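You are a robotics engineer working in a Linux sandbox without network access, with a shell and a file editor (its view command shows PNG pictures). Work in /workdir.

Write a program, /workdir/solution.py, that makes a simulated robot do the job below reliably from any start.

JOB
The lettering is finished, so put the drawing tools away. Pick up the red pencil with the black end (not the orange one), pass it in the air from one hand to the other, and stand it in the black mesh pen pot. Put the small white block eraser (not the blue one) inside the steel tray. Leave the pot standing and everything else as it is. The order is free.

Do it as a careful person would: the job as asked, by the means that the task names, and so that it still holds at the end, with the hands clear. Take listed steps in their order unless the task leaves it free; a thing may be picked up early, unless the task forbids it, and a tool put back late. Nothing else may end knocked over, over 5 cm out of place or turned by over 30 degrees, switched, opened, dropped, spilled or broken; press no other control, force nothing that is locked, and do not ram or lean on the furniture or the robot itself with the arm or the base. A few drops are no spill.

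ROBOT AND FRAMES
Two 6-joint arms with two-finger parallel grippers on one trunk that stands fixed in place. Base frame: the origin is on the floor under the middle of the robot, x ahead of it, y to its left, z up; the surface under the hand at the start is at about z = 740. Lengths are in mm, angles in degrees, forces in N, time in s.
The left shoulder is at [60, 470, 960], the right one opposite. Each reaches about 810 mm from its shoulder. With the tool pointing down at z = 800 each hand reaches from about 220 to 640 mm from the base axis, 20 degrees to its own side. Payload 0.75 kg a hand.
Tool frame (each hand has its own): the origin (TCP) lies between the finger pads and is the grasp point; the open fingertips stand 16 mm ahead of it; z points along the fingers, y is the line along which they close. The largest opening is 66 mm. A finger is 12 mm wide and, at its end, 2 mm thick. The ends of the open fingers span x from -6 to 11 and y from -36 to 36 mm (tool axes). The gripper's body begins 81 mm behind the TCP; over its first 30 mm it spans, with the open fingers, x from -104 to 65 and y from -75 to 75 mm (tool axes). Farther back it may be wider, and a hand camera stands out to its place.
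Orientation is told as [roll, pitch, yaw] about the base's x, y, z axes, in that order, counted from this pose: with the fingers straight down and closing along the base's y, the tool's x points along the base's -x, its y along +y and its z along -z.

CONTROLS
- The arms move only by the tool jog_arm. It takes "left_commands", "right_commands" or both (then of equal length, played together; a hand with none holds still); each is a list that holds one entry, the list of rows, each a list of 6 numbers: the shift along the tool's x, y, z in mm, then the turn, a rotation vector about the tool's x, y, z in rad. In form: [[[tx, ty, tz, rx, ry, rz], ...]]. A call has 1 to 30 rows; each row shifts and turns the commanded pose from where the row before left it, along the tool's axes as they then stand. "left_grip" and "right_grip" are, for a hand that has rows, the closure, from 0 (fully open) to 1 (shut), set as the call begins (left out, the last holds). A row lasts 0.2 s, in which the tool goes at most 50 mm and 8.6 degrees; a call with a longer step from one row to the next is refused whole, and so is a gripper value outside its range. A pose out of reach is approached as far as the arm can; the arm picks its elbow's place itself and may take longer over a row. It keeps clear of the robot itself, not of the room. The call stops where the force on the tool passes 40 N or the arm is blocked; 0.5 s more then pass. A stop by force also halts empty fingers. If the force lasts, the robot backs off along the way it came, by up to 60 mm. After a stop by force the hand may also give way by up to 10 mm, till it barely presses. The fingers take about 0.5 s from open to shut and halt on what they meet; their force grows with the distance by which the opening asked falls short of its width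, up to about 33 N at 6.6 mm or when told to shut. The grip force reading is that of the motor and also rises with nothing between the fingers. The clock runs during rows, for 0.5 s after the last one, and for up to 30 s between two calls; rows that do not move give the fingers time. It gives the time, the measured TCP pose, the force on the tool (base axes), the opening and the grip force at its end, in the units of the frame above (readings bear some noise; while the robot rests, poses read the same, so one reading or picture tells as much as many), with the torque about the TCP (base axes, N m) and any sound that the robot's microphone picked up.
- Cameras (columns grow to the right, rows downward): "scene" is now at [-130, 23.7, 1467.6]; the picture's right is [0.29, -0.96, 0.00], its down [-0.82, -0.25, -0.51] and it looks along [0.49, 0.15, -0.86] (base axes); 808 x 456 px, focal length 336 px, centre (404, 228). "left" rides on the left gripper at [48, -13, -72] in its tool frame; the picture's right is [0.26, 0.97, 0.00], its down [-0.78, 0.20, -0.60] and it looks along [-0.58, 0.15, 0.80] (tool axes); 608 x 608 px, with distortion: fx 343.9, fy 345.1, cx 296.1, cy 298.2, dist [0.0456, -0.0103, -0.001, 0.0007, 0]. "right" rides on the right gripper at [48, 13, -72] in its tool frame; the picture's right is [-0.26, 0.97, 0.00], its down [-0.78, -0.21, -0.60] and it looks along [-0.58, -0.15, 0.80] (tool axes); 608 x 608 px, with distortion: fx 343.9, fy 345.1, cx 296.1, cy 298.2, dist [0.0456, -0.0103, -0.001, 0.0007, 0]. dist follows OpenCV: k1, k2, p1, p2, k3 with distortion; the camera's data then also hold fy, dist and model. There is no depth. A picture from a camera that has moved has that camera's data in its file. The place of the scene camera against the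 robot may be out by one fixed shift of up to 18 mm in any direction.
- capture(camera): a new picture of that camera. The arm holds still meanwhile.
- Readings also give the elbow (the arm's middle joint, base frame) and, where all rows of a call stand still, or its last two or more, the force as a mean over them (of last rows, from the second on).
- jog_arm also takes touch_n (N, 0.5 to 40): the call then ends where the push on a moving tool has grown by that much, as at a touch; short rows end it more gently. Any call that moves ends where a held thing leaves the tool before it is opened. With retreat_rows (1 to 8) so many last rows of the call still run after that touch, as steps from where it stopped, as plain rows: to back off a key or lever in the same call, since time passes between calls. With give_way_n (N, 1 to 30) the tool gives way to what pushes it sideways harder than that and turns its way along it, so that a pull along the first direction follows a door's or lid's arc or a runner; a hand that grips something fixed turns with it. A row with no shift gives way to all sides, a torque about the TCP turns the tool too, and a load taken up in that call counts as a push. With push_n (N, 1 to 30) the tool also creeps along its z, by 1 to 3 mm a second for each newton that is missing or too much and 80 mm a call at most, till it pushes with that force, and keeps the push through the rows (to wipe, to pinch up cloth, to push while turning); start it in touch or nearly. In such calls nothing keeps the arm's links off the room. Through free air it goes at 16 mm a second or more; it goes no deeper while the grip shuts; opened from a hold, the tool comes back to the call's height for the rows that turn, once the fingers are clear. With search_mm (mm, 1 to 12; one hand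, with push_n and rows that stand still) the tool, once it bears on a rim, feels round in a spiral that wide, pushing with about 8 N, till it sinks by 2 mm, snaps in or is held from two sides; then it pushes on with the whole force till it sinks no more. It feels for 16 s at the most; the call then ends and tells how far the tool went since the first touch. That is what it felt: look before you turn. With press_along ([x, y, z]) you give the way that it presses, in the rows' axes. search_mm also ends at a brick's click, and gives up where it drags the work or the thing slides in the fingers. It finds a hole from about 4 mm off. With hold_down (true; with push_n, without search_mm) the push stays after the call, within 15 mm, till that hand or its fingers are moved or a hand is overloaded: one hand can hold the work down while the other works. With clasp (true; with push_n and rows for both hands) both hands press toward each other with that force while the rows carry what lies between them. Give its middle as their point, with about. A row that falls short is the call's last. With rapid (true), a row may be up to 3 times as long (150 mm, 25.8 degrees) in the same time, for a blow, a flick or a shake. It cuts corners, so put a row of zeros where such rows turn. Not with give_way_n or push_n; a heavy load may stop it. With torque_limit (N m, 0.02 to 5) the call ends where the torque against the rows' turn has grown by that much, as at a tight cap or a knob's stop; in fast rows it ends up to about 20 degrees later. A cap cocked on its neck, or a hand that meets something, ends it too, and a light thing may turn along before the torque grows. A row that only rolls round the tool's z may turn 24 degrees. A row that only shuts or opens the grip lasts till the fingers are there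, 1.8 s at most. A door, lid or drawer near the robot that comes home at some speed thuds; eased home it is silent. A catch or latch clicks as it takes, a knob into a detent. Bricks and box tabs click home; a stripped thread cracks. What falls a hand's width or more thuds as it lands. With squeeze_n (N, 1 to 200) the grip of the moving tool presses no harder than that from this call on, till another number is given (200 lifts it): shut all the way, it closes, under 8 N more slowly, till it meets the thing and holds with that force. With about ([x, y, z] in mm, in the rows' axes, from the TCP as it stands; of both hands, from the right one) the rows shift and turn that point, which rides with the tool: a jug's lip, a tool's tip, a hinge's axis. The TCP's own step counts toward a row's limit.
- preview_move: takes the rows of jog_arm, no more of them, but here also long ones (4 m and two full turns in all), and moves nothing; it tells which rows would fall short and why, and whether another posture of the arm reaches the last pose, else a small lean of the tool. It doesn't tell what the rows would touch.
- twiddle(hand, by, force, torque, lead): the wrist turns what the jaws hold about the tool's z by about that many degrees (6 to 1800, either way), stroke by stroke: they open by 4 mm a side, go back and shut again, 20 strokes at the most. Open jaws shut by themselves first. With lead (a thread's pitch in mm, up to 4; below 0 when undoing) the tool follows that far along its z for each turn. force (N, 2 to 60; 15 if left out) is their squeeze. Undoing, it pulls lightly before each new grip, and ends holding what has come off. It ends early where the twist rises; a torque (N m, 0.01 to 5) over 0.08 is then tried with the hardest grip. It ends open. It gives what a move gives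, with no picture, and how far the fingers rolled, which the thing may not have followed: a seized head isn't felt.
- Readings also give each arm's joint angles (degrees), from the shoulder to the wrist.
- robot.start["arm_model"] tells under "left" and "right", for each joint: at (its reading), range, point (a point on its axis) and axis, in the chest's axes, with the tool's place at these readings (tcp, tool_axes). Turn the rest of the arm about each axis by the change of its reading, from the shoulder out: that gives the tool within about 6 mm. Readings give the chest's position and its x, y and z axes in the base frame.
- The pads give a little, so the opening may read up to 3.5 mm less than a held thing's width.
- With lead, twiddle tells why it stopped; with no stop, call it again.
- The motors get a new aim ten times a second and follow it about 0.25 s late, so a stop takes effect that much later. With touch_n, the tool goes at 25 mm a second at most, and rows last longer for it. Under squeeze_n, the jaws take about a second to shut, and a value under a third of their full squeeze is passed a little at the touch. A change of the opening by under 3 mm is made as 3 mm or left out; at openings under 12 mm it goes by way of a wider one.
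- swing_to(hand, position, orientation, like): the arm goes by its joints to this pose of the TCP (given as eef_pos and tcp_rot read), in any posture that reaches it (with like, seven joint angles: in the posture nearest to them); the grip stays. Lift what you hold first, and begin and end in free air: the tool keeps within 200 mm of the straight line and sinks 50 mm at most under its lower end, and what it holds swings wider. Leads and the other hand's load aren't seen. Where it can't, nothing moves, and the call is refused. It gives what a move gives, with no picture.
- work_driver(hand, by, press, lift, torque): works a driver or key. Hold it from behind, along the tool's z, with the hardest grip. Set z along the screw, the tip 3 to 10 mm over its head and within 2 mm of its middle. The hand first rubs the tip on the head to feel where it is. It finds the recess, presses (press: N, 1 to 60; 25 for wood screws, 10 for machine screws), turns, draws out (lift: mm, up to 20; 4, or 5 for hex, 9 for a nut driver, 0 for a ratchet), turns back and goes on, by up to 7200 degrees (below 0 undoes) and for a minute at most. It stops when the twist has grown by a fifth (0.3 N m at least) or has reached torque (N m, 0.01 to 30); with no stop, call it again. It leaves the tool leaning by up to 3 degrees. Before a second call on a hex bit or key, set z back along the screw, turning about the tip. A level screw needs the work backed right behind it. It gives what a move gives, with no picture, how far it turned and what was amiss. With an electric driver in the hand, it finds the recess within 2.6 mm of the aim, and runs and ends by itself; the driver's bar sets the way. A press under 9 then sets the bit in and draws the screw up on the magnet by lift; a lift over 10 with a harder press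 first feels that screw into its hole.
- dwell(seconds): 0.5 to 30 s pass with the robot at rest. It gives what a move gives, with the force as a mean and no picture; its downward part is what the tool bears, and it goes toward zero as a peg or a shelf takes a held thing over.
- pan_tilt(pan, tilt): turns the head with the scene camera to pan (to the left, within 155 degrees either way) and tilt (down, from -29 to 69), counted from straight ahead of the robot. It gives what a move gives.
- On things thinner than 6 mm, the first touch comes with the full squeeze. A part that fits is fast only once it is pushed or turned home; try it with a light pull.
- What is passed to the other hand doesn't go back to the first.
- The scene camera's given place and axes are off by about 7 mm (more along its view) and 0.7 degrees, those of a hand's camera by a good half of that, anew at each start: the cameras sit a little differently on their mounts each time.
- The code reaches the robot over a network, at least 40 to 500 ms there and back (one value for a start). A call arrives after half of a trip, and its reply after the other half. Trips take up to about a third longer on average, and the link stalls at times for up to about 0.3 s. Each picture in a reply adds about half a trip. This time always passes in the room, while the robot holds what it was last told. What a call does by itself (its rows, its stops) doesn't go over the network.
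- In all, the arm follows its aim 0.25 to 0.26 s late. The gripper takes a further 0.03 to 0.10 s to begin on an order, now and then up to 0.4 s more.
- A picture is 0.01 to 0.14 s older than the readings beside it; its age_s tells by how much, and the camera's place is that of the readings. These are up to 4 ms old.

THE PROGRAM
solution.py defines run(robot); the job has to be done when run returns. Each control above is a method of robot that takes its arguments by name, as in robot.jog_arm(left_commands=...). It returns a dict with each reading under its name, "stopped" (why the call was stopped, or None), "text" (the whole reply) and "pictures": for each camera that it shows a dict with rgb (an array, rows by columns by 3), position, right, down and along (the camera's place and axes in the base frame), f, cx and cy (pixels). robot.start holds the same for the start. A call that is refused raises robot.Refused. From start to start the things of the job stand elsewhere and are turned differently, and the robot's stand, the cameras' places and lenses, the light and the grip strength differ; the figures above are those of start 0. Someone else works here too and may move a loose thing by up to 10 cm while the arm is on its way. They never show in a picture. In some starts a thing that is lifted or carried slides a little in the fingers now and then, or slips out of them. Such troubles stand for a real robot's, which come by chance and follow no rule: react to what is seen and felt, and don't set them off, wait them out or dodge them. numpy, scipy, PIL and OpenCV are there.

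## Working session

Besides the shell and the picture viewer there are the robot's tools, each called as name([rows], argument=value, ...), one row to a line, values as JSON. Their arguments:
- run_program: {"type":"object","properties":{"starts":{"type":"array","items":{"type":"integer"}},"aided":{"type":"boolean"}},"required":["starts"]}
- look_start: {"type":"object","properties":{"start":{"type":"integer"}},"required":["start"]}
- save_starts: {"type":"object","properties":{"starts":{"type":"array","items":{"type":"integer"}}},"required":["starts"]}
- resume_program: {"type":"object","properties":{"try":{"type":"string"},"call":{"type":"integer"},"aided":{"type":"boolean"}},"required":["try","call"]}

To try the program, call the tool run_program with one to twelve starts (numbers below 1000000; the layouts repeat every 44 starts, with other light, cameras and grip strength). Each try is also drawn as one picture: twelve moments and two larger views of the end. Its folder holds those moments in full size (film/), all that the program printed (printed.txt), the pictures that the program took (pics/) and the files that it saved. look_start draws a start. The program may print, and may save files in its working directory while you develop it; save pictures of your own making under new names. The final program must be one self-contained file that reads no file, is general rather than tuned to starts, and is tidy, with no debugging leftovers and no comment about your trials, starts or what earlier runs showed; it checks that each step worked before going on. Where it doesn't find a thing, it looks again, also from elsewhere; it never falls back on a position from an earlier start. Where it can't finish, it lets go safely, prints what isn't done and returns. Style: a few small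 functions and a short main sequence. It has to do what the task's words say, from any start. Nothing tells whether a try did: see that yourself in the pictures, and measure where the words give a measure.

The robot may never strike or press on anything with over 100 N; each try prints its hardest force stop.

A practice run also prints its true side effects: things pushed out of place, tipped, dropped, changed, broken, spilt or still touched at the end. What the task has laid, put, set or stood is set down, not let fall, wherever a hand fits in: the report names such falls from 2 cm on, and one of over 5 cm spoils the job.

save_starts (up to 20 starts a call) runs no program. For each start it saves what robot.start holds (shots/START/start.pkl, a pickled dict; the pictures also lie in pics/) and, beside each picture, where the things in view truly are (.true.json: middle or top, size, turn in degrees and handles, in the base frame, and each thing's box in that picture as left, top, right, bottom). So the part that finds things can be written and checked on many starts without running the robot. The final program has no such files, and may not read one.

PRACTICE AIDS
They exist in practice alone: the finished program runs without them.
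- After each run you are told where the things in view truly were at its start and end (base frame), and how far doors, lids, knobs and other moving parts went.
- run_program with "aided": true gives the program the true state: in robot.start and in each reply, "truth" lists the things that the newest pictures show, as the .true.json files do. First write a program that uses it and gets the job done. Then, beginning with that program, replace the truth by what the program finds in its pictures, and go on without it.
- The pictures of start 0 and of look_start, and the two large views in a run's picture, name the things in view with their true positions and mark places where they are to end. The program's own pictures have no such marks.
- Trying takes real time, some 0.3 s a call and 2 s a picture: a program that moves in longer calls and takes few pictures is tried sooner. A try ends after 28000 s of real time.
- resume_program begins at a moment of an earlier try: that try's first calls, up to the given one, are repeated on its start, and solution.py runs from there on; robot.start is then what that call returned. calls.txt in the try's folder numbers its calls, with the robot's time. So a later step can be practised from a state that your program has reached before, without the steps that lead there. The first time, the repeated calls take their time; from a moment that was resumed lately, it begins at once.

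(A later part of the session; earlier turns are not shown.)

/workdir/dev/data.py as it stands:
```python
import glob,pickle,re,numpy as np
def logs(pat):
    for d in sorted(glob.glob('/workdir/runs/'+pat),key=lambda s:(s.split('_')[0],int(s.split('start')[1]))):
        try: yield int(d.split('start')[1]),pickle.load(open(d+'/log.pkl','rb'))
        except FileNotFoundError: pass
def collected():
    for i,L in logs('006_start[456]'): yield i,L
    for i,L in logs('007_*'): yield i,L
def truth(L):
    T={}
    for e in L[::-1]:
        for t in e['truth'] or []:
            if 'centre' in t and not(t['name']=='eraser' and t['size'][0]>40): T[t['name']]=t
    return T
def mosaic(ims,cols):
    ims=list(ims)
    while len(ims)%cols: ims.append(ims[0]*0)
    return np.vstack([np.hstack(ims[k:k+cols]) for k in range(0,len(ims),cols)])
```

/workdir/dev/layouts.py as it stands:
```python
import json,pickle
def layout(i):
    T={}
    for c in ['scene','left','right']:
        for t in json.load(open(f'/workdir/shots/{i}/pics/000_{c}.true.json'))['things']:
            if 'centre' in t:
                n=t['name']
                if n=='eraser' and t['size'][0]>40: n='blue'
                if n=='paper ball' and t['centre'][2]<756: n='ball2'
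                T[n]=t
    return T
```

```bash
cd /workdir && cat src/f_steps.py
```

```text
# ---------------------------------------------------------------- looking, picking up and setting down

def survey(rig):
    """Clear the view and map the desk; what a hand still holds is laid down first."""
    rig.park()
    desk = Desk()
    for pan, tilt in ((0, 48), (-25, 54), (25, 54), (0, 62)):
        rig.call("pan_tilt", pan=pan, tilt=tilt)
        desk.update(rig.head_picture())
        if desk.pot is not None and desk.tray is not None:
            rig.desk = desk
            break
    for arm in rig.arms.values():
        if arm.holding:
            lay_down(arm, rig.desk)
            return survey(rig)
    if rig.desk is not desk:
        raise Setback("the pot or the tray is not to be seen")
    return desk


def look_over(arm, desk, place):
    arm.travel(outlook(arm.hand, place, desk.pot))
    return View(arm.look(), at_height(place, DESK + 5), (200, 200), 2)


def sightings(rig, desk, kind):
    """What the head camera finds of a thing in two looks, then what the hands' cameras find all over the desk."""
    yield kind.find(desk.view, strictness=0.8)
    desk.update(rig.head_picture())
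    yield kind.find(desk.view, strictness=0.7)
    for y, x in product((100.0, -100.0, 300.0, -300.0), (350.0, 560.0)):
        arm = rig.arms["left" if y > 0 else "right"]
        thing = kind.find(look_over(arm, desk, np.array([x, y, DESK])), strictness=0.9)
        arm.park()
        yield thing


def match_cameras(rig, desk, kind, thing):
    """Bring the map up to date with the pot's place, and with how far a hand's view of a thing is from the head's."""
    picture = rig.head_picture()
    same = kind.find(View(picture, thing.p, (70, 70), 2))
    if same is not None and apart(same.p, thing.p) < 55:
        desk.error = at_height(thing.p - same.p, 0)
    desk.follow_pot(picture)


def fetch(rig, desk, kind, ways):
    """Find a thing and pick it up in the least awkward of the ways; gives the arm and the way's purpose."""
    for rough in filter(None, sightings(rig, desk, kind)):
        way = min(ways, key=lambda way: plan_grasp(desk, kind, rough, way)[0] + 12 * rig.misses[way])
        arm = rig.arms[way.hand]
        thing = kind.find(look_over(arm, desk, rough.p))
        if thing is not None and apart(thing.p, rough.p) < 70:
            match_cameras(rig, desk, kind, thing)
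            rig.misses[way] += 1
            pick_up(arm, kind, thing, plan_grasp(desk, kind, thing, way)[1])
            rig.misses[way] -= way.purpose != "bring"
            return arm, way.purpose
        arm.park()
    raise Setback(f"the {kind.name} is not to be found")


def steer(arm, kind, thing, grasp):
    """How far the hand's camera now shows the thing from where it was thought to be."""
    seen = kind.find(View(arm.look(), thing.p, (80, 80), 1), strictness=0.6)
    if seen is None:
        raise Setback(f"the {kind.name} is no longer under the hand")
    change = seen.p - thing.p
    if kind is PENCIL:                      # seen only in part: its line counts, not its middle
        change = seen.p - grasp.p - (FINGERTIP - 4) * grasp.R[:, 2]
        change -= (change @ seen.along) * seen.along
    if np.hypot(*change[:2]) > 30 or kind is PENCIL and abs(seen.along @ thing.along) < 0.9:
        raise Setback(f"the {kind.name} has been moved")
    return at_height(change, 0)


def pick_up(arm, kind, thing, grasp):
    """Come down on a thing, steering by the hand's camera, shut the fingers at the desk's height, and lift it."""
    span = kind.width + 12 * abs(grasp.R[:, 1] @ thing.along)
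    lead = (thing.p - grasp.p - (FINGERTIP - 4) * grasp.R[:, 2]) @ heading(bearing(grasp.R[:, 0]))
    arm.travel(raised(arm.hand, grasp, CARRY_HEIGHT))
    arm.grip(span + SPARE_GAP)
    for height in (28 / max(-grasp.R[2, 0], 0.43), 28):
        arm.reach(raised(arm.hand, grasp, grasp.p[2] + height))
        change = steer(arm, kind, thing, grasp)
        grasp, thing = grasp._replace(p=grasp.p + change), thing._replace(p=thing.p + change)
    arm.reach(grasp._replace(p=grasp.p + 24 * UP), within=3)
    for gap in (span + 4, 0):
        arm.touch_down()
        arm.grip(gap)
    arm.load = Load(kind, np.degrees(np.arcsin(-grasp.R[2, 0])), lead)
    arm.check_load()
    arm.rise(CARRY_HEIGHT)
    arm.check_load()


def set_down(arm, pose):
    """Lower what the hand holds till it lies, and let go."""
    arm.check_load()
    arm.reach(pose._replace(p=pose.p + 30 * UP))
    arm.touch_down()
    arm.check_load()
    if arm.pose.p[2] > pose.p[2] + 24:
        raise Setback(f"something is in the way under the {arm.load.kind.name}")
    arm.let_go(by=12)


def lay_down(arm, desk):
    pose = plan_lay_down(arm.hand, desk, arm.load)
    arm.travel(raised(arm.hand, pose, CARRY_HEIGHT))
    set_down(arm, pose)


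# ---------------------------------------------------------------- the eraser

def lay_in_tray(arm, desk):
    """Come down beside the tray and cross its rim low, so that the eraser cannot fall far into it."""
    for _ in range(3):
        spot, tray = desk.spot_in_tray(), desk.tray
        beside = Pose(at_height(desk.beside_tray(spot), DESK + 95), tool_axes(bearing(shoulder(arm.hand) - spot)))
        arm.travel(raised(arm.hand, beside, CARRY_HEIGHT))
        desk.update(arm.rig.head_picture())
        if apart(desk.tray.p, tray.p) < 20:
            break
    arm.reach(beside, within=5)
    set_down(arm, Pose(spot + FINGERTIP * UP, beside.R))


def eraser_in_tray(desk):
    view = View(desk.view.picture, at_height(desk.tray.p, DESK + 9), (150, 150), 2)
    view.wanted = inside_tray(desk.tray, view.points) > 10
    return find_eraser(view, strictness=0.8) is not None


def put_eraser_away(rig, desk):
    """One round of this job; true once the eraser is seen in the tray."""
    if rig.eraser_lifted and eraser_in_tray(desk):
        return True
    arm, purpose = fetch(rig, desk, ERASER, ERASER_WAYS)
    rig.eraser_lifted = True
    if purpose == "bring":
        lay_down(arm, desk)
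    else:
        lay_in_tray(arm, desk)
    return False


# ---------------------------------------------------------------- the pencil

def red_stretch(picture, near, axis, normal):
    """The two ends, the second toward `axis`, of the red on a pencil in the air, taken to lie in a given plane."""
    view = View(picture, near, (90, 100), 1, axis, unit(np.cross(normal, axis)))
    ends = find_red_line(view, range(-40, 41, 5), 45)
    if ends is None:
        raise Setback("the pencil is not to be seen in the hand")
    return ends[np.argsort(ends @ axis)]


def sight_top(arm, top, axis):
    """The place of the hand's camera and its line of sight to the upper end of the red."""
    picture = arm.look()
    end = red_stretch(picture, top - 30 * axis, axis, top - picture.position)[1]
    return picture.position, unit(end - picture.position)


def locate_top(arm, top, axis, R, distance):
    """Cross two lines of sight. The hand goes the same way before both, so that its joints' play drops out."""
    sights = []
    for side in (-35, -22, 22):
        arm.jog(Pose(top - distance * R[:, 2] + side * R[:, 1] - 0.4 * distance * axis, R))
        if abs(side) < 30:
            sights.append(sight_top(arm, top, axis))
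    across = [np.eye(3) - np.outer(ray, ray) for _, ray in sights]
    found = np.linalg.lstsq(sum(across), sum(a @ start for a, (start, _) in zip(across, sights)), rcond=None)[0]
    if np.linalg.norm(found - top) > distance:
        raise Setback("the pencil's end is not where it should be")
    return found


def take_top(arm, top, axis, R):
    """Shut the fingers under the red's upper end. They are wedges, so their gap tells how deep the pencil is in."""
    ahead, tops = unit(R[:, 2] - (R[:, 2] @ axis) * axis), [top]
    arm.travel(Pose(top - 130 * R[:, 2], R))
    for distance in (110, 55):
        tops.append(locate_top(arm, tops[-1], axis, R, distance))
    top = tops[-1] + ((np.mean(tops, 0) - tops[-1]) @ ahead) * ahead
    arm.reach(Pose(top - 15 * axis - 35 * R[:, 2], R), within=4)
    start, ray = sight_top(arm, top, axis)
    depth, blind_steps = (top - start) @ ahead, [-20, 40, -60, 80, 0]   # shut on nothing: too deep, or not deep enough
    for slack in (1.7, 2.1, 2.5, 2.6, 2.6):
        arm.reach(Pose(start + depth / (ray @ ahead) * ray - 15 * axis + 2 * R[:, 2], R), within=3, pace=10)
        arm.grip(0)
        if abs(arm.gap - 3.9) < slack:
            return
        depth += 3 * (arm.gap - 4) if arm.gap > 0.3 else blind_steps.pop(0)
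        arm.grip(30)
    raise Setback(f"the {arm.hand} hand gets no hold on the pencil")


def turn_upright(arm, place, pitch):
    """Lay the hand about level, which brings a pencil that it has picked up upright."""
    side = SIDE[arm.hand]
    arm.rise(TRAVEL_HEIGHT)
    arm.travel(Pose(np.array([470.0, 100.0 * side, TRAVEL_HEIGHT]), tool_axes(90.0 * side, 30.0)))
    arm.reach(Pose(place, tool_axes(90.0 * side, pitch)))
    arm.check_load()


def hand_over(giver, taker):
    """One hand holds the pencil upright over the desk's middle, and the other takes it by its upper end."""
    side, load = SIDE[giver.hand], giver.load
    pitch = 90 + (load.pitch + TAKEN_OVER.pitch) / 2
    turn_upright(giver, MEETING_PLACE, pitch)
    axis = -giver.pose.R @ load_axis(load)
    top = giver.pose.p + (FINGERTIP - 4) * giver.pose.R[:, 2] + (PENCIL_RED / 2 - load.lead) * axis
    take_top(taker, top, axis, tool_axes(-90.0 * side, pitch))
    taker.load, taker.rig.taker = TAKEN_OVER, taker.hand
    giver.let_go()
    giver.back_off()
    giver.move(Pose(np.array([420.0, 210.0 * side, 950.0]), tool_axes(90.0 * side, 30.0)), within=30)
    giver.park()
    taker.check_load()


def aim_at_pot(arm, desk):
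    """Bring the pencil upright over the pot, by what the head camera shows of both."""
    for _ in range(6):
        arm.reach(over_pot(arm.hand, desk.pot + desk.error, arm.load), within=4)
        picture, tool, load = arm.rig.head_picture(), arm.pose, arm.load
        down = tool.R @ load_axis(load)
        upper, lower = red_stretch(picture, tool.p + (load.lead + 10) * down, down, tool.R[:, 1])
        down = unit(lower - upper)
        arm.load = load._replace(pitch=np.degrees(np.arctan2(-down @ tool.R[:, 2], down @ tool.R[:, 0])))
        reckoned = tool.p + (load.lead + PENCIL_LENGTH / 2) * down
        seen = picture.onto(lower + (PENCIL_LENGTH - PENCIL_RED) / 2 * down, reckoned[2])
        desk.error = reckoned - seen
        if not desk.follow_pot(picture):    # the hand itself may hide it
            arm.move(tool._replace(p=tool.p + 170 * SIDE[arm.hand] * Y), within=30)
            desk.update(arm.rig.head_picture())
        elif apart(seen, desk.pot) < 8 and abs(arm.load.pitch - load.pitch) < 8:
            return
    raise Setback("the pencil does not come to rest over the pot")


def stand_in_pot(arm, desk):
    """Lower the pencil till its foot is on the pot's floor, and only then let go."""
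    for _ in range(3):
        aim_at_pot(arm, desk)
        hover, pot = arm.pose.p[2], desk.pot
        arm.touch_down()
        arm.check_load()
        desk.follow_pot(arm.rig.head_picture())
        if hover - arm.pose.p[2] > POT_HEIGHT - 10 and apart(pot, desk.pot) < 15:
            arm.let_go()
            return arm.jog(Pose(arm.pose.p + 45 * UP, arm.pose.R))      # else the relieved hand sinks onto the rim
        arm.rise(hover)
    raise Setback("the pencil does not go into the pot")


def pencil_in_pot(rig, desk):
    margin = 4 if rig.pencil_stood else -4
    if red_in_pot(desk.view.picture, desk.pot, margin):
        return True
    arm = rig.arms["left" if desk.pot[1] > 0 else "right"]
    view = look_over(arm, desk, desk.pot)
    arm.park()
    pot = find_pot(view, strictness=0.5)
    return pot is not None and red_in_pot(view.picture, pot, margin)


def put_pencil_away(rig, desk):
    """One round of this job; true once the pencil has been passed and is seen in the pot."""
    if rig.taker and pencil_in_pot(rig, desk):
        return True
    arm, purpose = fetch(rig, desk, PENCIL, pencil_ways(rig.taker))
    if purpose == "bring":
        lay_down(arm, desk)
        return False
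    if purpose == "pass":
        hand_over(arm, rig.arms[OTHER[arm.hand]])
    else:
        turn_upright(arm, MEETING_PLACE + 70 * UP, 90 + arm.load.pitch)
    stand_in_pot(rig.arms[rig.taker], desk)
    rig.pencil_stood = True
    return False


# ---------------------------------------------------------------- the job

def attempt(step):
    try:
        return step()
    except Setback as setback:
        print("Setback:", setback)
        return False


def run(robot):
    rig = Rig(robot)
    for job, undone in ((put_eraser_away, "the eraser is not seen in the tray"),
                        (put_pencil_away, "the pencil is not seen in the pot")):
        if not any(attempt(lambda: job(rig, survey(rig))) for _ in range(10)):
            print("Not done:", undone)
            attempt(lambda: survey(rig))
```

```bash
cd /workdir && cp -r src dev/src_035 && cat dev/trace.py dev/sum.py dev/hook.py && python3 dev/trace.py 035_start396 0 200 | cut -c1-200 | head -150
```

```text
import sys,pickle,glob,numpy as np
np.set_printoptions(precision=0,suppress=True,linewidth=200)
d=sorted(glob.glob('/workdir/runs/'+sys.argv[1]))[-1]; L=pickle.load(open(d+'/log.pkl','rb'))
a=int(sys.argv[2]) if len(sys.argv)>2 else 0; b=int(sys.argv[3]) if len(sys.argv)>3 else 9999
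f=lambda v:'('+','.join('%.0f'%x for x in v)+')'
for n,e in enumerate(L):
    if not a<=n<=b or n==0: continue
    k,r=e['args'],e['r']; w='/'.join(e['where'].split('/')[-3:])
    if e['fn']=='capture': print(n,w,'PIC',k['camera']); continue
    h=k.get('hand') or ('left' if 'left_commands' in k else 'right')
    if h+'_eef_pos' not in r: print(n,w,r['text']); continue
    rows=np.array(k[h+'_commands'][0]) if h+'_commands' in k else None
    print(n,w,h[0],'' if rows is None else 'd%.0f'%np.linalg.norm(rows[:,:3],axis=1).sum(),f(r[h+'_eef_pos']),f(r[h+'_tcp_rot']),'F'+f(r[h+'_contact_force']),'g%.1f'%r[h+'_finger_gap'],'q'+f(r[h+'_joint angles'][4:]),r['stopped'] or '')
import sys,pickle,glob,numpy as np
sys.path.insert(0,'/workdir/dev')
from data import logs
np.set_printoptions(precision=0,suppress=True,linewidth=200)
def things(r):
    return {t['name']:np.array(t['centre']) for t in r.get('truth') or [] if 'centre' in t and not(t['name']=='eraser' and t['size'][0]>40) and t['name']!='paper ball'}
for i,L in logs(sys.argv[1]):
    T={};ev=[];held=set()
    for n,e in enumerate(L):
        r=e['r']
        for k,c in things(r).items():
            if k in T and k not in held and k not in('pot sharpener','ruler') and np.linalg.norm(c-T[k])>3.5: ev.append('%d %s %s'%(n,k.upper(),c-T[k]))
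            T[k]=c
        if r.get('stopped'): ev.append('%d STOP %s'%(n,r['stopped'][:90]))
        if 'REFUSED' in r.get('text',''): ev.append('%d REF'%n)
        if r.get('sound'): ev.append('%d snd %s'%(n,r['sound']))
        w=e['where'].split('/')
        if 'push_n' in e['args'] and (n+1==len(L) or 'push_n' not in L[n+1]['args']) and 'push_n' not in L[min(n+2,len(L)-1)]['args']:
            h='left' if 'left_commands' in e['args'] else 'right'; ev.append('%d z%.0f'%(n,r[h+'_eef_pos'][2]))
        for h in('left','right'):
            if e['args'].get(h+'_grip')==1: ev.append('%s%.1f'%(h[0],r[h+'_finger_gap'])); held.add('HB pencil' if 'put_pencil_away' in w else 'eraser')
        if 'aim_at_pot' in w and e['fn']=='capture': ev.append('aim')
    print(i,'; '.join(ev))


# ---- dev hook
import pickle, traceback, sys as _sys
np.set_printoptions(precision=1, suppress=True, linewidth=170)
_run = run
class _Proxy:
    def __init__(s, robot):
        s._r, s.log, s.start, s.Refused, s.last = robot, [], robot.start, robot.Refused, robot.start
        s.log.append(dict(fn='start', where='', args={}, r={k: v for k, v in robot.start.items() if k != 'text'}))
    def __getattr__(s, name):
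        f = getattr(s._r, name)
        def g(**k):
            where = '/'.join(x.name for x in traceback.extract_stack()[:-1] if x.filename == __file__ and x.name not in ('run', 'call', 'play', 'capture', '<module>'))
            try: r = f(**k)
            except s.Refused as e:
                s.log.append(dict(fn=name, where=where, args=k, r={'text': 'REFUSED %s' % e})); raise
            s.log.append(dict(fn=name, where=where, args=k, r=dict(r)))
            return r
        return g
def run(robot):
    p = _Proxy(robot)
    try: _run(p)
    except Exception: traceback.print_exc(file=_sys.stdout)
    pickle.dump(p.log, open('log.pkl', 'wb'))
1 park/travel/swing r  (280,-420,976) (-0,1,10) F(12,4,4) g66.0 q(0,75,3) 
2 park/travel/swing l  (280,419,975) (0,2,-10) F(11,-3,3) g66.0 q(0,75,3) 
3 attempt/<lambda>/survey r  (280,-420,976) (0,1,10) F(8,2,1) g66.0 q(0,75,3) 
4 <lambda>/survey/head_picture PIC scene
5 look_over/travel/swing r  (384,-138,939) (-0,1,46) F(-12,-14,-3) g66.0 q(-0,77,0) 
6 fetch/look_over/look PIC right
7 fetch/match_cameras/head_picture PIC scene
8 pick_up/travel/swing r  (450,-87,942) (0,-27,67) F(3,4,7) g66.0 q(16,49,-35) 
9 fetch/pick_up/grip r d0 (450,-87,941) (0,-27,67) F(-0,1,6) g46.9 q(16,49,-35) 
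10 reach/move/jog r d127 (453,-86,816) (-0,-28,67) F(4,3,6) g46.9 q(24,31,-45) 
11 pick_up/steer/look PIC right
12 reach/move/jog r d36 (446,-77,780) (0,-28,66) F(0,0,5) g46.9 q(27,26,-48) 
13 pick_up/steer/look PIC right
14 reach/move/jog r d7 (442,-74,775) (0,-28,67) F(-11,-11,5) g46.9 q(27,26,-47) 
15 reach/move/jog r d7 (447,-70,779) (-0,-28,67) F(-14,-12,4) g46.9 q(26,26,-46) 
16 fetch/pick_up/touch_down r d0 (447,-68,754) (-0,-28,67) F(-11,-11,8) g47.2 q(29,24,-49) 
17 fetch/pick_up/touch_down r d0 (448,-68,754) (-0,-28,67) F(-7,-9,9) g47.2 q(29,24,-49) 
18 fetch/pick_up/grip r d0 (445,-66,754) (-0,-28,67) F(-13,-11,10) g25.5 q(29,24,-49) 
19 fetch/pick_up/touch_down r d0 (446,-65,754) (-0,-28,67) F(-11,-10,10) g25.5 q(29,24,-49) 
20 fetch/pick_up/touch_down r d0 (446,-65,754) (-0,-28,67) F(-9,-7,10) g25.5 q(29,24,-49) 
21 fetch/pick_up/grip r d0 (447,-65,754) (-0,-28,67) F(-2,-3,8) g17.6 q(29,23,-49) 
22 rise/move/jog r d191 (445,-68,917) (1,-26,67) F(-1,-1,-9) g17.6 q(15,48,-33) 
23 lay_down/travel/swing r  (382,-125,926) (2,-27,106) F(14,12,-2) g17.6 q(29,63,-83) 
24 reach/move/jog r d141 (386,-121,804) (-2,-29,109) F(4,3,5) g17.4 q(41,44,-101) 
25 reach/move/jog r d21 (382,-126,784) (-0,-28,108) F(3,1,4) g17.4 q(41,43,-102) 
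26 lay_down/set_down/touch_down r d0 (381,-127,757) (-0,-28,108) F(-4,-6,14) g17.6 q(43,40,-105) 
27 lay_down/set_down/touch_down r d0 (381,-127,757) (0,-28,107) F(-2,-3,11) g17.4 q(43,40,-105) 
28 set_down/let_go/grip r d0 (383,-128,757) (-0,-28,107) F(0,-2,7) g29.1 q(43,40,-105) 
29 rise/move/jog r d223 (379,-128,957) (3,-27,106) F(-2,1,-9) g29.4 q(29,68,-81) 
30 park/park/grip r d0 (380,-129,959) (3,-27,106) F(-2,-0,-9) g66.0 q(28,68,-80) 
31 park/travel/swing r  (282,-418,976) (0,1,11) F(12,4,1) g66.0 q(0,75,2) 
32 attempt/<lambda>/survey r  (280,-419,976) (0,1,10) F(11,4,3) g66.0 q(0,75,2) 
33 <lambda>/survey/head_picture PIC scene
34 look_over/travel/swing r  (316,-200,940) (0,1,46) F(-9,-11,-2) g66.0 q(0,70,-0) 
35 fetch/look_over/look PIC right
36 fetch/match_cameras/head_picture PIC scene
37 pick_up/travel/swing r  (383,-145,939) (-1,3,-71) F(-14,-13,-4) g66.0 q(4,74,114) 
38 fetch/pick_up/grip r d0 (383,-144,939) (-1,4,-72) F(-7,-5,0) g46.0 q(4,74,114) 
39 reach/move/jog r d118 (390,-140,827) (1,4,-72) F(3,4,5) g46.0 q(4,55,114) 
40 pick_up/steer/look PIC right
41 reach/move/jog r d44 (388,-135,782) (-0,4,-72) F(2,0,5) g46.0 q(5,50,113) 
42 pick_up/steer/look PIC right
43 reach/move/jog r d6 (383,-133,778) (-0,4,-72) F(-8,-9,4) g46.0 q(5,50,114) 
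44 reach/move/jog r d4 (383,-132,777) (-0,4,-72) F(-7,-8,4) g46.0 q(5,50,114) 
45 reach/move/jog r d4 (385,-129,780) (0,4,-72) F(-12,-12,2) g46.0 q(5,50,114) 
46 fetch/pick_up/touch_down r d0 (387,-128,756) (1,4,-72) F(-3,-4,10) g46.2 q(5,47,113) 
47 fetch/pick_up/touch_down r d0 (388,-128,756) (1,4,-72) F(-5,-5,10) g46.5 q(5,47,113) 
48 fetch/pick_up/grip r d0 (386,-128,755) (0,4,-72) F(-5,-4,11) g25.5 q(5,47,113) 
49 fetch/pick_up/touch_down r d0 (386,-128,755) (0,4,-72) F(-5,-5,9) g25.3 q(5,47,113) 
50 fetch/pick_up/touch_down r d0 (386,-128,755) (0,4,-72) F(-4,-5,10) g25.3 q(5,47,113) 
51 fetch/pick_up/grip r d0 (385,-128,755) (0,4,-72) F(-9,-9,6) g17.2 q(5,47,114) 
52 rise/move/jog r d190 (381,-132,924) (-2,3,-72) F(-2,-0,-9) g17.2 q(4,73,116) 
53 lay_down/travel/swing r  (376,-94,925) (11,-14,20) F(13,16,-1) g17.2 q(4,51,25) 
54 reach/move/jog r d139 (381,-89,804) (13,-18,20) F(2,3,6) g17.2 q(7,26,21) 
55 reach/move/jog r d20 (379,-94,785) (12,-17,20) F(3,3,5) g17.2 q(7,25,22) 
56 lay_down/set_down/touch_down r d0 (379,-94,759) (12,-17,19) F(-3,-3,11) g17.2 q(8,21,21) 
57 lay_down/set_down/touch_down r d0 (380,-93,759) (12,-17,19) F(-2,-1,9) g17.2 q(8,21,21) 
58 set_down/let_go/grip r d0 (379,-93,758) (12,-17,20) F(-1,-1,9) g29.1 q(8,21,20) 
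59 rise/move/jog r d222 (379,-96,954) (11,-14,20) F(0,-2,-9) g29.2 q(3,56,26) 
60 park/park/grip r d0 (379,-96,956) (11,-14,20) F(-0,-3,-9) g66.0 q(3,56,26) 
61 park/travel/swing r  (282,-418,976) (0,1,10) F(12,4,2) g66.0 q(0,74,3) 
62 attempt/<lambda>/survey r  (282,-419,976) (0,1,10) F(11,5,0) g66.0 q(0,74,3) 
63 <lambda>/survey/head_picture PIC scene
64 look_over/travel/swing r  (322,-163,940) (0,1,49) F(-9,-12,-1) g66.0 q(0,72,0) 
65 fetch/look_over/look PIC right
66 fetch/match_cameras/head_picture PIC scene
67 pick_up/travel/swing r  (381,-111,938) (-1,-19,24) F(-9,-13,-1) g66.0 q(-11,54,33) 
68 fetch/pick_up/grip r d0 (382,-110,938) (-1,-19,24) F(-6,-10,1) g46.0 q(-12,54,34) 
69 reach/move/jog r d118 (388,-99,828) (0,-20,24) F(1,4,6) g46.0 q(-16,35,39) 
70 reach/move/jog r d11 (384,-105,819) (0,-20,24) F(2,4,6) g46.0 q(-17,34,40) 
71 pick_up/steer/look PIC right
72 reach/move/jog r d38 (384,-100,778) (-0,-19,24) F(-9,-12,5) g46.0 q(-19,31,44) 
73 pick_up/steer/look PIC right
74 reach/move/jog r d7 (385,-93,778) (-0,-20,24) F(-7,-12,5) g46.0 q(-20,30,45) 
75 fetch/pick_up/touch_down r d0 (385,-91,758) (-0,-20,24) F(-10,-13,6) g46.2 q(-22,28,47) 
76 fetch/pick_up/touch_down r d0 (386,-91,758) (-0,-20,24) F(-8,-12,8) g46.4 q(-22,28,47) 
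77 fetch/pick_up/grip r d0 (386,-89,758) (0,-20,24) F(-2,-3,4) g24.1 q(-21,28,47) 
78 fetch/pick_up/touch_down r d0 (386,-89,757) (0,-21,24) F(-7,-9,8) g24.6 q(-22,28,47) 
79 fetch/pick_up/touch_down r d0 (386,-89,757) (0,-21,24) F(-7,-9,9) g24.8 q(-22,28,47) 
80 fetch/pick_up/grip r d0 (387,-89,757) (-0,-21,24) F(-6,-9,8) g17.6 q(-22,28,48) 
81 rise/move/jog r d188 (384,-91,922) (-1,-19,24) F(-2,-0,-10) g17.6 q(-12,54,35) 
82 lay_down/travel/swing r  (367,72,934) (5,-40,1) F(-8,-27,-3) g17.4 q(-38,67,78) 
83 reach/move/jog r d152 (374,88,782) (5,-40,0) F(-9,-25,5) g17.4 q(-45,55,91) 
84 lay_down/set_down/touch_down r d0 (375,91,764) (6,-41,0) F(-10,-26,12) g17.4 q(-46,54,92) 
85 lay_down/set_down/touch_down r d0 (376,92,764) (6,-41,0) F(-7,-20,10) g17.4 q(-46,54,93) 
86 set_down/let_go/grip r d0 (375,92,764) (6,-41,0) F(-1,-1,7) g29.5 q(-46,54,93) 
87 rise/move/jog r d217 (367,68,948) (3,-40,2) F(0,-4,-9) g29.4 q(-38,69,77) 
88 park/park/grip r d0 (367,69,953) (3,-40,2) F(-2,-7,-8) g66.0 q(-38,70,76) 
89 park/travel/swing r  (282,-420,976) (-0,1,10) F(12,5,1) g66.0 q(-0,74,3) 
90 attempt/<lambda>/survey r  (281,-420,976) (-0,1,10) F(12,4,2) g66.0 q(-0,74,3) 
91 <lambda>/survey/head_picture PIC scene
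92 look_over/travel/swing l  (316,151,940) (0,1,-51) F(-9,10,-1) g66.0 q(0,72,0) 
93 fetch/look_over/look PIC left
94 fetch/match_cameras/head_picture PIC scene
95 pick_up/travel/swing l  (382,118,939) (-1,-23,-90) F(-12,8,1) g66.0 q(22,57,-60) 
96 fetch/pick_up/grip l d0 (383,117,939) (-1,-23,-90) F(-3,4,2) g58.0 q(22,56,-60) 
97 reach/move/jog l d119 (390,111,826) (0,-24,-90) F(1,-2,6) g58.0 q(30,39,-72) 
98 pick_up/steer/look PIC left
99 reach/move/jog l d47 (375,103,783) (-0,-24,-90) F(4,-2,5) g58.0 q(34,33,-75) 
100 pick_up/steer/look PIC left
101 reach/move/jog l d8 (370,99,775) (-1,-24,-90) F(-9,8,5) g58.0 q(34,32,-74) 
102 reach/move/jog l d6 (375,95,779) (0,-24,-90) F(-10,10,3) g58.0 q(33,33,-73) 
103 fetch/pick_up/touch_down l d0 (376,94,756) (0,-24,-90) F(-5,8,13) g58.5 q(37,30,-77) 
104 fetch/pick_up/touch_down l d0 (376,94,756) (0,-24,-90) F(-3,6,10) g58.3 q(36,30,-77) 
105 fetch/pick_up/grip l d0 (372,93,755) (-0,-24,-90) F(-6,6,14) g37.6 q(37,30,-77) 
106 fetch/pick_up/touch_down l d0 (372,93,755) (-0,-24,-90) F(-6,6,11) g37.4 q(37,30,-77) 
107 fetch/pick_up/touch_down l d0 (372,93,755) (-0,-24,-90) F(-6,6,10) g37.4 q(37,30,-77) 
108 fetch/pick_up/grip l d0 (372,93,755) (-0,-24,-90) F(-7,6,8) g28.3 q(37,30,-77) 
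109 rise/move/jog l d190 (373,95,926) (-1,-23,-90) F(1,-0,-8) g28.3 q(21,55,-57) 
110 lay_in_tray/travel/swing l  (376,167,940) (0,1,-36) F(-12,11,-2) g28.3 q(0,74,8) 
111 put_eraser_away/lay_in_tray/head_picture PIC scene
112 reach/move/jog l d105 (383,166,840) (0,-0,-35) F(2,-2,6) g28.3 q(-0,58,8) 
113 reach/move/jog l d113 (348,264,777) (0,2,-35) F(11,-9,-8) g28.3 q(0,40,0) 
114 reach/move/jog l d14 (352,262,790) (-0,-0,-35) F(8,-7,-9) g28.3 q(0,40,0) 
115 lay_in_tray/set_down/touch_down l d0 (356,260,783) (-0,-2,-35) F(2,-2,6) g28.3 q(0,37,-0) 
116 lay_in_tray/set_down/touch_down l d0 (356,259,765) (-0,-2,-35) F(0,0,8) g28.3 q(0,34,-0) 
117 lay_in_tray/set_down/touch_down l d0 (357,259,764) (-0,-2,-35) F(1,-1,9) g28.2 q(0,34,-0) 
118 set_down/let_go/grip l d0 (356,260,764) (-0,-2,-35) F(1,0,5) g40.2 q(0,34,-0) 
119 rise/move/jog l d216 (354,261,965) (-0,0,-36) F(1,-1,-9) g40.2 q(0,72,-0) 
120 park/park/grip l d0 (354,261,966) (-0,0,-36) F(4,-5,-5) g66.0 q(0,72,-0) 
121 park/travel/swing l  (282,418,976) (0,1,-11) F(11,-4,-1) g66.0 q(0,74,3) 
122 attempt/<lambda>/survey r  (279,-421,977) (-0,1,10) F(1,0,-1) g66.0 q(-0,75,3) 
123 <lambda>/survey/head_picture PIC scene
124 attempt/<lambda>/survey r  (279,-421,977) (-0,1,10) F(2,-0,-1) g66.0 q(-0,75,3) 
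125 <lambda>/survey/head_picture PIC scene
126 look_over/travel/swing r  (468,-167,938) (-0,1,36) F(-19,-15,-6) g66.0 q(-0,84,0) 
127 fetch/look_over/look PIC right
128 fetch/match_cameras/head_picture PIC scene
129 pick_up/travel/swing r  (532,-156,936) (1,-23,91) F(-23,-10,-3) g66.0 q(22,76,-69) 
130 fetch/pick_up/grip r d0 (533,-156,936) (1,-23,91) F(-19,-8,-1) g36.0 q(22,76,-70) 
131 reach/move/jog r d118 (552,-147,824) (-0,-24,92) F(-5,-3,4) g36.0 q(25,62,-76) 
132 pick_up/steer/look PIC right
133 reach/move/jog r d41 (554,-148,785) (-0,-24,92) F(1,1,5) g36.0 q(26,58,-78) 
134 pick_up/steer/look PIC right
135 reach/move/jog r d6 (552,-148,777) (0,-24,92) F(-11,-6,4) g36.0 q(26,58,-78) 
136 fetch/pick_up/touch_down r d0 (551,-148,754) (1,-24,92) F(-15,-8,8) g36.4 q(27,56,-80) 
137 fetch/pick_up/touch_down r d0 (551,-148,754) (1,-24,92) F(-8,-5,10) g36.6 q(27,56,-80) 
138 fetch/pick_up/grip r d0 (551,-147,754) (1,-24,91) F(-10,-6,9) g14.2 q(27,56,-79) 
139 fetch/pick_up/touch_down r d0 (551,-147,754) (1,-24,91) F(-8,-5,10) g14.2 q(27,56,-80) 
140 fetch/pick_up/touch_down r d0 (551,-147,754) (1,-24,91) F(-13,-7,9) g14.4 q(27,56,-80) 
141 fetch/pick_up/grip r d0 (552,-146,755) (0,-24,92) F(-0,-2,8) g6.9 q(27,56,-80) 
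142 rise/move/jog r d191 (534,-155,914) (3,-23,91) F(-2,-2,-9) g6.8 q(23,74,-70) 
143 rise/move/jog r d68 (517,-163,980) (3,-23,91) F(-2,-2,-9) g6.8 q(22,81,-67) 
144 turn_upright/travel/swing r  (471,-102,955) (2,-28,89) F(22,14,0) g6.8 q(27,67,-65) 
145 reach/move/jog r d106 (499,-2,983) (-167,-85,-104) F(-16,-11,4) g6.8 q(112,66,-129) 
146 reach/move/jog r d18 (500,0,967) (180,-85,-90) F(-17,-10,5) g6.8 q(113,67,-129) 
147 travel/move/jog l d155 (360,298,942) (0,0,-29) F(-10,7,-0) g66.0 q(-0,68,1) 
148 take_top/travel/swing l  (535,194,1152) (-180,-86,149) F(-4,0,5) g66.0 q(-0,-28,0) 
149 travel/move/jog l d120 (501,169,1037) (-176,-85,87) F(-15,1,3) g66.0 q(-78,-81,54) 
150 take_top/locate_top/jog l d61 (468,137,1003) (171,-86,98) F(2,-0,5) g66.0 q(-75,-80,46) 
```

```bash
cd /workdir && cat dev/replan.py dev/plan_eval.py dev/pics.py dev/data.py dev/ed.py; python3 dev/pics.py 035_start396 4 33
```

```text
exec(open('/workdir/dev/env.py').read())
ims=[]
for i,L in logs(sys.argv[1]):
    for n,e in enumerate(L):
        if e['fn']!='capture': continue
        w=e['where']
        if 'survey' in w: d=Desk(); d.update(headpic(L,n))
        if 'match_cameras' in w:
            kind=PENCIL if 'put_pencil' in w else ERASER
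            pic,t,g=handpic(L,n-1); h=L[n-1]['args']['camera']
            for side in (1,-1):
                f=finger_points(g,side); pic.hide(t.p+f[f[:,2]>-40]@t.R.T,2)
            rough=kind.find(d.view,.8); th=kind.find(View(pic,at_height(rough.p,745),(200,200),2))
            if th is None: print(i,n,'none'); continue
            same=kind.find(View(headpic(L,n),th.p,(70,70),2))
            d.error=d.error if same is None else at_height(th.p-same.p,0)
            way=[x for x in (pencil_ways(None) if kind is PENCIL else ERASER_WAYS) if x.hand==h][0]
            c0=plan_grasp(d,kind,rough._replace(p=rough.p+d.error),way)[0]
            c,P=plan_grasp(d,kind,th,way)
            ask=np.degrees(np.arcsin(abs(unit(P.R[:,1]*[1,1,0])@th.along)))
            print(i,n,kind.name[0],h[0],'hand-head',(th.p-rough.p)[:2],'error',d.error[:2] if same else None,'dang %.0f'%np.degrees(np.arccos(min(abs(th.along@rough.along),1))),'cost %.1f (%.1f) askew %.0f pitch %.0f'%(c,c0,ask,np.degrees(np.arcsin(-P.R[2,0]))))
exec(open('/workdir/dev/env.py').read())
from multiprocessing import Pool
def desc(h,P,d,th=None,gap=40):
    q,s=joint_angles(h,P); pitch=np.degrees(np.arcsin(-P.R[2,0]))
    ask=np.degrees(np.arcsin(abs(unit(P.R[:,1]*[1,1,0])@th.along))) if th else 0
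    pts=P.p+gripper_points(h,gap)@P.R.T; off=np.maximum(apart(pts,d.pot)-40,pts[:,2]-838).min()
    return '%s(%3.0f,%4.0f) a%2.0f p%3.0f r%3.0f s%3.0f b%2.0f q%4.0f pot%3.0f'%(h[0],P.p[0],P.p[1],ask,pitch,np.degrees(np.arcsin(P.R[2,1])),s,q[5],q[6],off)
J={}
for pat in ['011_*','012_*','013_*','016_*','017_*','020_*','021_*','022_*']:
  for i,L in logs(pat):
    S=[n for n,e in enumerate(L) if e['fn']=='capture' and 'survey' in e['where'] and e['args']['camera']=='scene']
    J[i%44]=headpic(L,S[0])
def one(i):
    d=Desk(); d.update(J[i])
    e,p=find_eraser(d.view,.8),find_pencil(d.view,.8)
    r=[plan_grasp(d,ERASER,e,w) for w in ERASER_WAYS]; k=int(r[1][0]<r[0][0])
    W=pencil_ways(None); q=[plan_grasp(d,PENCIL,p,w) for w in W]; m=int(q[1][0]<q[0][0])
    s='%2d P %4.1f %s | E %4.1f %s'%(i,q[m][0],desc(W[m].hand,q[m][1],d,p,34),r[k][0],desc(ERASER_WAYS[k].hand,r[k][1],d,e,46))
    if k:
        P=plan_lay_down('right',d,Load(ERASER,np.degrees(np.arcsin(-r[1][1].R[2,0])),0)); s+=' > '+desc('right',P,d)
        th=Thing(P.p+12*P.R[:,2],heading(bearing(P.R[:,0]))); s+=' then %.1f %.1f'%tuple(plan_grasp(d,ERASER,th,w)[0] for w in ERASER_WAYS)
    return s
with Pool(2) as P: print('\n'.join(P.map(one,sorted(J))))
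exec(open('/workdir/dev/env.py').read())
ims=[]; S=380
for a in sys.argv[1:]:
    if 'start' in a: d=sorted(glob.glob('/workdir/runs/'+a))[-1]; L=pickle.load(open(d+'/log.pkl','rb')); continue
    n=int(a); e=L[n]; c=e['args']['camera']; im=e['r']['pictures'][c]['rgb'][:,:,::-1]
    im=cv2.resize(im[60:340,280:560] if c=='scene' else im,(S,S),interpolation=cv2.INTER_AREA if c!='scene' else cv2.INTER_CUBIC)
    ims.append(put(im,'%s %d %s'%(d.split('_')[-1],n,c)))
save(ims,min(len(ims),4))
import glob,pickle,re,numpy as np
def logs(pat):
    for d in sorted(glob.glob('/workdir/runs/'+pat),key=lambda s:(s.split('_')[0],int(s.split('start')[1]))):
        try: yield int(d.split('start')[1]),pickle.load(open(d+'/log.pkl','rb'))
        except FileNotFoundError: pass
def collected():
    for i,L in logs('006_start[456]'): yield i,L
    for i,L in logs('007_*'): yield i,L
def truth(L):
    T={}
    for e in L[::-1]:
        for t in e['truth'] or []:
            if 'centre' in t and not(t['name']=='eraser' and t['size'][0]>40): T[t['name']]=t
    return T
def mosaic(ims,cols):
    ims=list(ims)
    while len(ims)%cols: ims.append(ims[0]*0)
    return np.vstack([np.hstack(ims[k:k+cols]) for k in range(0,len(ims),cols)])
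def sub(f, a, b, n=1):
    s=open(f).read()
    assert s.count(a)>=1, (f,a)
    if n: assert s.count(a)==n, (f,a,s.count(a))
    open(f,'w').write(s.replace(a,b))
A,B,C,D,E,F=['/workdir/src/'+x for x in('a_geometry.py','b_pictures.py','c_things.py','d_robot.py','e_plan.py','f_steps.py')]
```

View /workdir/view/a.png

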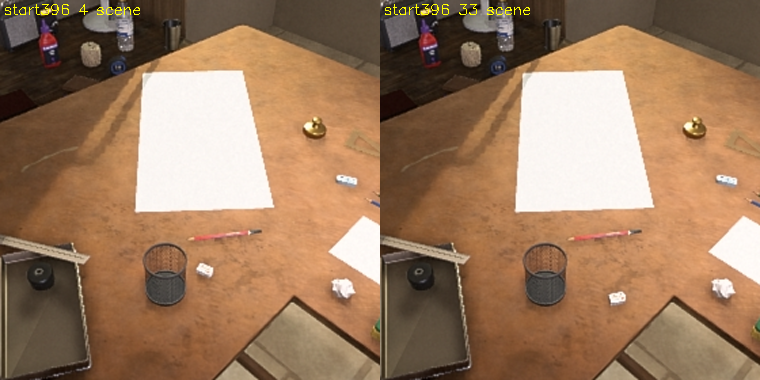

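```bash
cd /workdir && cat dev/env.py && python3 dev/plan_eval.py 2>&1 | grep '>' | cut -c1-230; grep -c . runs/0[23]*/printed.txt | head -0; python3 - <<'E'
import sys; sys.path.insert(0,'/workdir/dev')
from data import logs
for pat in ['016_*','022_*','025_*','026_*','027_*','031_*','035_*']:
    for i,L in logs(pat):
        n=sum(1 for e in L if e['where'].endswith('lay_down/set_down/let_go/grip'))
        if n: print(pat,i,i%44,n,[tuple(round(x) for x in e['r']['right_eef_pos'][:2]) for e in L if e['where'].endswith('lay_down/set_down/let_go/grip')])
E
```

```text
import sys,glob,pickle; sys.path.insert(0,'/workdir/dev')
exec(''.join(open(f).read() for f in sorted(glob.glob('/workdir/src/*.py'))))
from data import *
from layouts import layout
np.set_printoptions(precision=1,suppress=True,linewidth=170)
def rpose(r,h): return Pose(np.array(r[h+'_eef_pos'],float), Rotation.from_euler('xyz',r[h+'_tcp_rot'],degrees=True).as_matrix()@FINGERS_DOWN)
def show(v,k=1):
    a=v.rgb if hasattr(v,'rgb') else v
    if a.ndim==2: a=np.dstack([a]*3)
    a=np.clip(a,0,255).astype(np.uint8)[::-1,::-1,::-1].copy()
    return cv2.resize(a,None,fx=k,fy=k,interpolation=cv2.INTER_CUBIC) if k!=1 else a
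def at(v,p,k=1):
    d=np.asarray(p,float)-v.points[0,0]; n,m=v.points.shape[:2]
    return (int(round((m-1-d@v.v/v.step+.5)*k-.5)),int(round((n-1-d@v.u/v.step+.5)*k-.5)))
def put(im,t): cv2.putText(im,str(t),(3,14),0,.5,(0,255,255),1); return im
def save(ims,cols,n='a'): cv2.imwrite(f'/workdir/view/{n}.png',mosaic(ims,cols))
def readings(L,n): return [e['r'] for e in L[:n] if 'left_eef_pos' in e['r']][-1]
def handpic(L,n):
    h=L[n]['args']['camera']; r=readings(L,n); t=rpose(r,h); s=L[0]['r']
    o=camera_offset(s['pictures'][h],rpose(s,h),s[h+'_finger_gap'])
    return Picture(L[n]['r']['pictures'][h],t.p+t.R@o),t,r[h+'_finger_gap']
def headpic(L,n):
    p=Picture(L[n]['r']['pictures']['scene']); p.hide(np.array(list(product((0, 225), (-600, 600), [DESK]))), 1); return p
 0 P  1.8 r(536, -98) a10 p 28 r -0 s549 b50 q -75 pot111 | E  9.0 r(440, -38) a10 p 32 r  5 s480 b23 q -53 pot 27 > r(378, -91) a 0 p 12 r  0 s460 b38 q  40 pot 29 then 7.5 6.5
 1 P  1.3 r(618,-247) a10 p 24 r  0 s546 b49 q  65 pot 41 | E 25.5 r(622, -57) a79 p 40 r -5 s572 b26 q -27 pot 14 > r(378,  -3) a 0 p 20 r -0 s498 b33 q   0 pot 40 then 0.8 6.1
 2 P  0.8 r(515,-271) a 0 p -8 r -0 s509 b60 q  56 pot 31 | E 90.1 r(554, -98) a22 p  8 r 12 s571 b55 q  36 pot -5 > r(379,  -1) a 0 p  8 r  0 s539 b54 q   0 pot 47 then 0.8 6.1
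 3 P  0.0 r(475,-266) a 0 p -0 r  0 s462 b49 q -23 pot 92 | E  8.2 r(456,-158) a90 p-24 r  0 s500 b57 q  72 pot 34 > r(375,  87) a 0 p-24 r-11 s568 b47 q-105 pot 29 then 0.1 9.7
10 P  3.9 r(617,-261) a21 p 20 r -3 s562 b59 q -82 pot251 | E  7.3 r(537, -45) a 0 p 28 r  0 s547 b33 q  11 pot 72 > r(467,  25) a 0 p 28 r  5 s549 b34 q -12 pot 28 then 1.4 8.0
11 P  0.2 r(527,-182) a 0 p  4 r  0 s541 b61 q  62 pot161 | E  7.0 r(504, -64) a 7 p 20 r -0 s547 b48 q  50 pot 84 > r(437,  -3) a 0 p 20 r  0 s532 b39 q  -0 pot 32 then 1.6 6.4
12 P  0.0 r(526,-229) a 0 p -0 r  0 s524 b59 q   5 pot184 | E  8.2 r(548, -86) a90 p 24 r -0 s551 b43 q -43 pot140 > r(437,  26) a 0 p 24 r  0 s542 b37 q  -0 pot 27 then 1.2 7.4
15 P  0.2 r(500,-267) a 0 p -0 r  0 s485 b52 q  67 pot147 | E  7.4 r(512, -85) a90 p 16 r  0 s543 b47 q -26 pot 52 > r(377,  58) a 0 p 16 r -6 s562 b51 q   8 pot 29 then 0.5 7.7
16 P  0.0 r(542,-212) a 0 p -0 r  0 s547 b64 q  -9 pot101 | E  8.9 r(473,-112) a16 p-24 r  5 s549 b67 q  59 pot 29 > r(375,  87) a 0 p-24 r-11 s568 b47 q-105 pot 20 then 0.1 10.5
18 P  0.0 r(487,-243) a 0 p -0 r  0 s484 b52 q -27 pot 89 | E  9.3 r(470,-122) a87 p-28 r  5 s548 b70 q  55 pot 29 > r(375,  87) a 0 p-28 r-11 s563 b45 q-100 pot 21 then 0.1 11.4
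27 P 18.4 r(543, -45) a23 p 32 r  5 s571 b49 q  78 pot 46 | E  6.7 r(501, -95) a 0 p 16 r  0 s547 b55 q  65 pot 32 > r(377,  28) a 0 p 16 r -6 s536 b45 q   9 pot 33 then 0.5 6.6
30 P 19.4 r(549, -56) a23 p-32 r -5 s573 b52 q -99 pot 48 | E  8.9 r(453,   8) a 7 p 32 r -0 s536 b38 q -64 pot 25 > r(378, -61) a 0 p 12 r  0 s484 b42 q  39 pot 51 then 3.0 6.0
33 P  0.3 r(476,-152) a 0 p -4 r  0 s526 b60 q -78 pot 67 | E  7.5 r(505, -75) a90 p 16 r  0 s548 b50 q  39 pot 80 > r(438,  -3) a 0 p 16 r  0 s546 b47 q   0 pot 27 then 1.9 6.9
34 P  0.1 r(549,-220) a 0 p  4 r -0 s539 b59 q -42 pot 85 | E 10.3 r(563, -46) a10 p-32 r  5 s559 b35 q 132 pot 33 > r(374,  30) a 0 p-32 r  0 s547 b55 q -89 pot 27 then 1.1 8.6
016_* 60 16 1 [(286, 35)]
016_* 62 18 1 [(289, 26)]
022_* 134 2 1 [(378, -1)]
022_* 143 11 1 [(407, 36)]
022_* 144 12 1 [(437, 59)]
022_* 147 15 1 [(407, 63)]
022_* 148 16 1 [(375, 34)]
025_* 176 0 1 [(382, -95)]
025_* 177 1 1 [(382, 25)]
025_* 179 3 1 [(378, 63)]
025_* 192 16 1 [(378, 94)]
025_* 194 18 1 [(376, 62)]
025_* 203 27 1 [(388, 3)]
026_* 222 2 2 [(378, -32), (280, -420)]
026_* 223 3 1 [(376, 64)]
026_* 236 16 1 [(378, 64)]
026_* 238 18 1 [(376, 91)]
026_* 248 28 1 [(439, 4)]
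026_* 250 30 1 [(377, -62)]
026_* 254 34 1 [(376, 117)]
027_* 222 2 1 [(379, -30)]
027_* 265 1 1 [(381, 27)]
027_* 266 2 1 [(381, -5)]
031_* 362 10 1 [(384, 87)]
031_* 364 12 1 [(435, 28)]
031_* 366 14 10 [(532, -117), (532, -118), (533, -118), (533, -118), (532, -119), (533, -118), (533, -120), (532, -118), (534, -119), (533, -118)]
031_* 367 15 1 [(408, 63)]
031_* 385 33 1 [(438, 4)]
035_* 382 30 1 [(377, -60)]
035_* 396 0 3 [(383, -128), (379, -93), (375, 92)]
```

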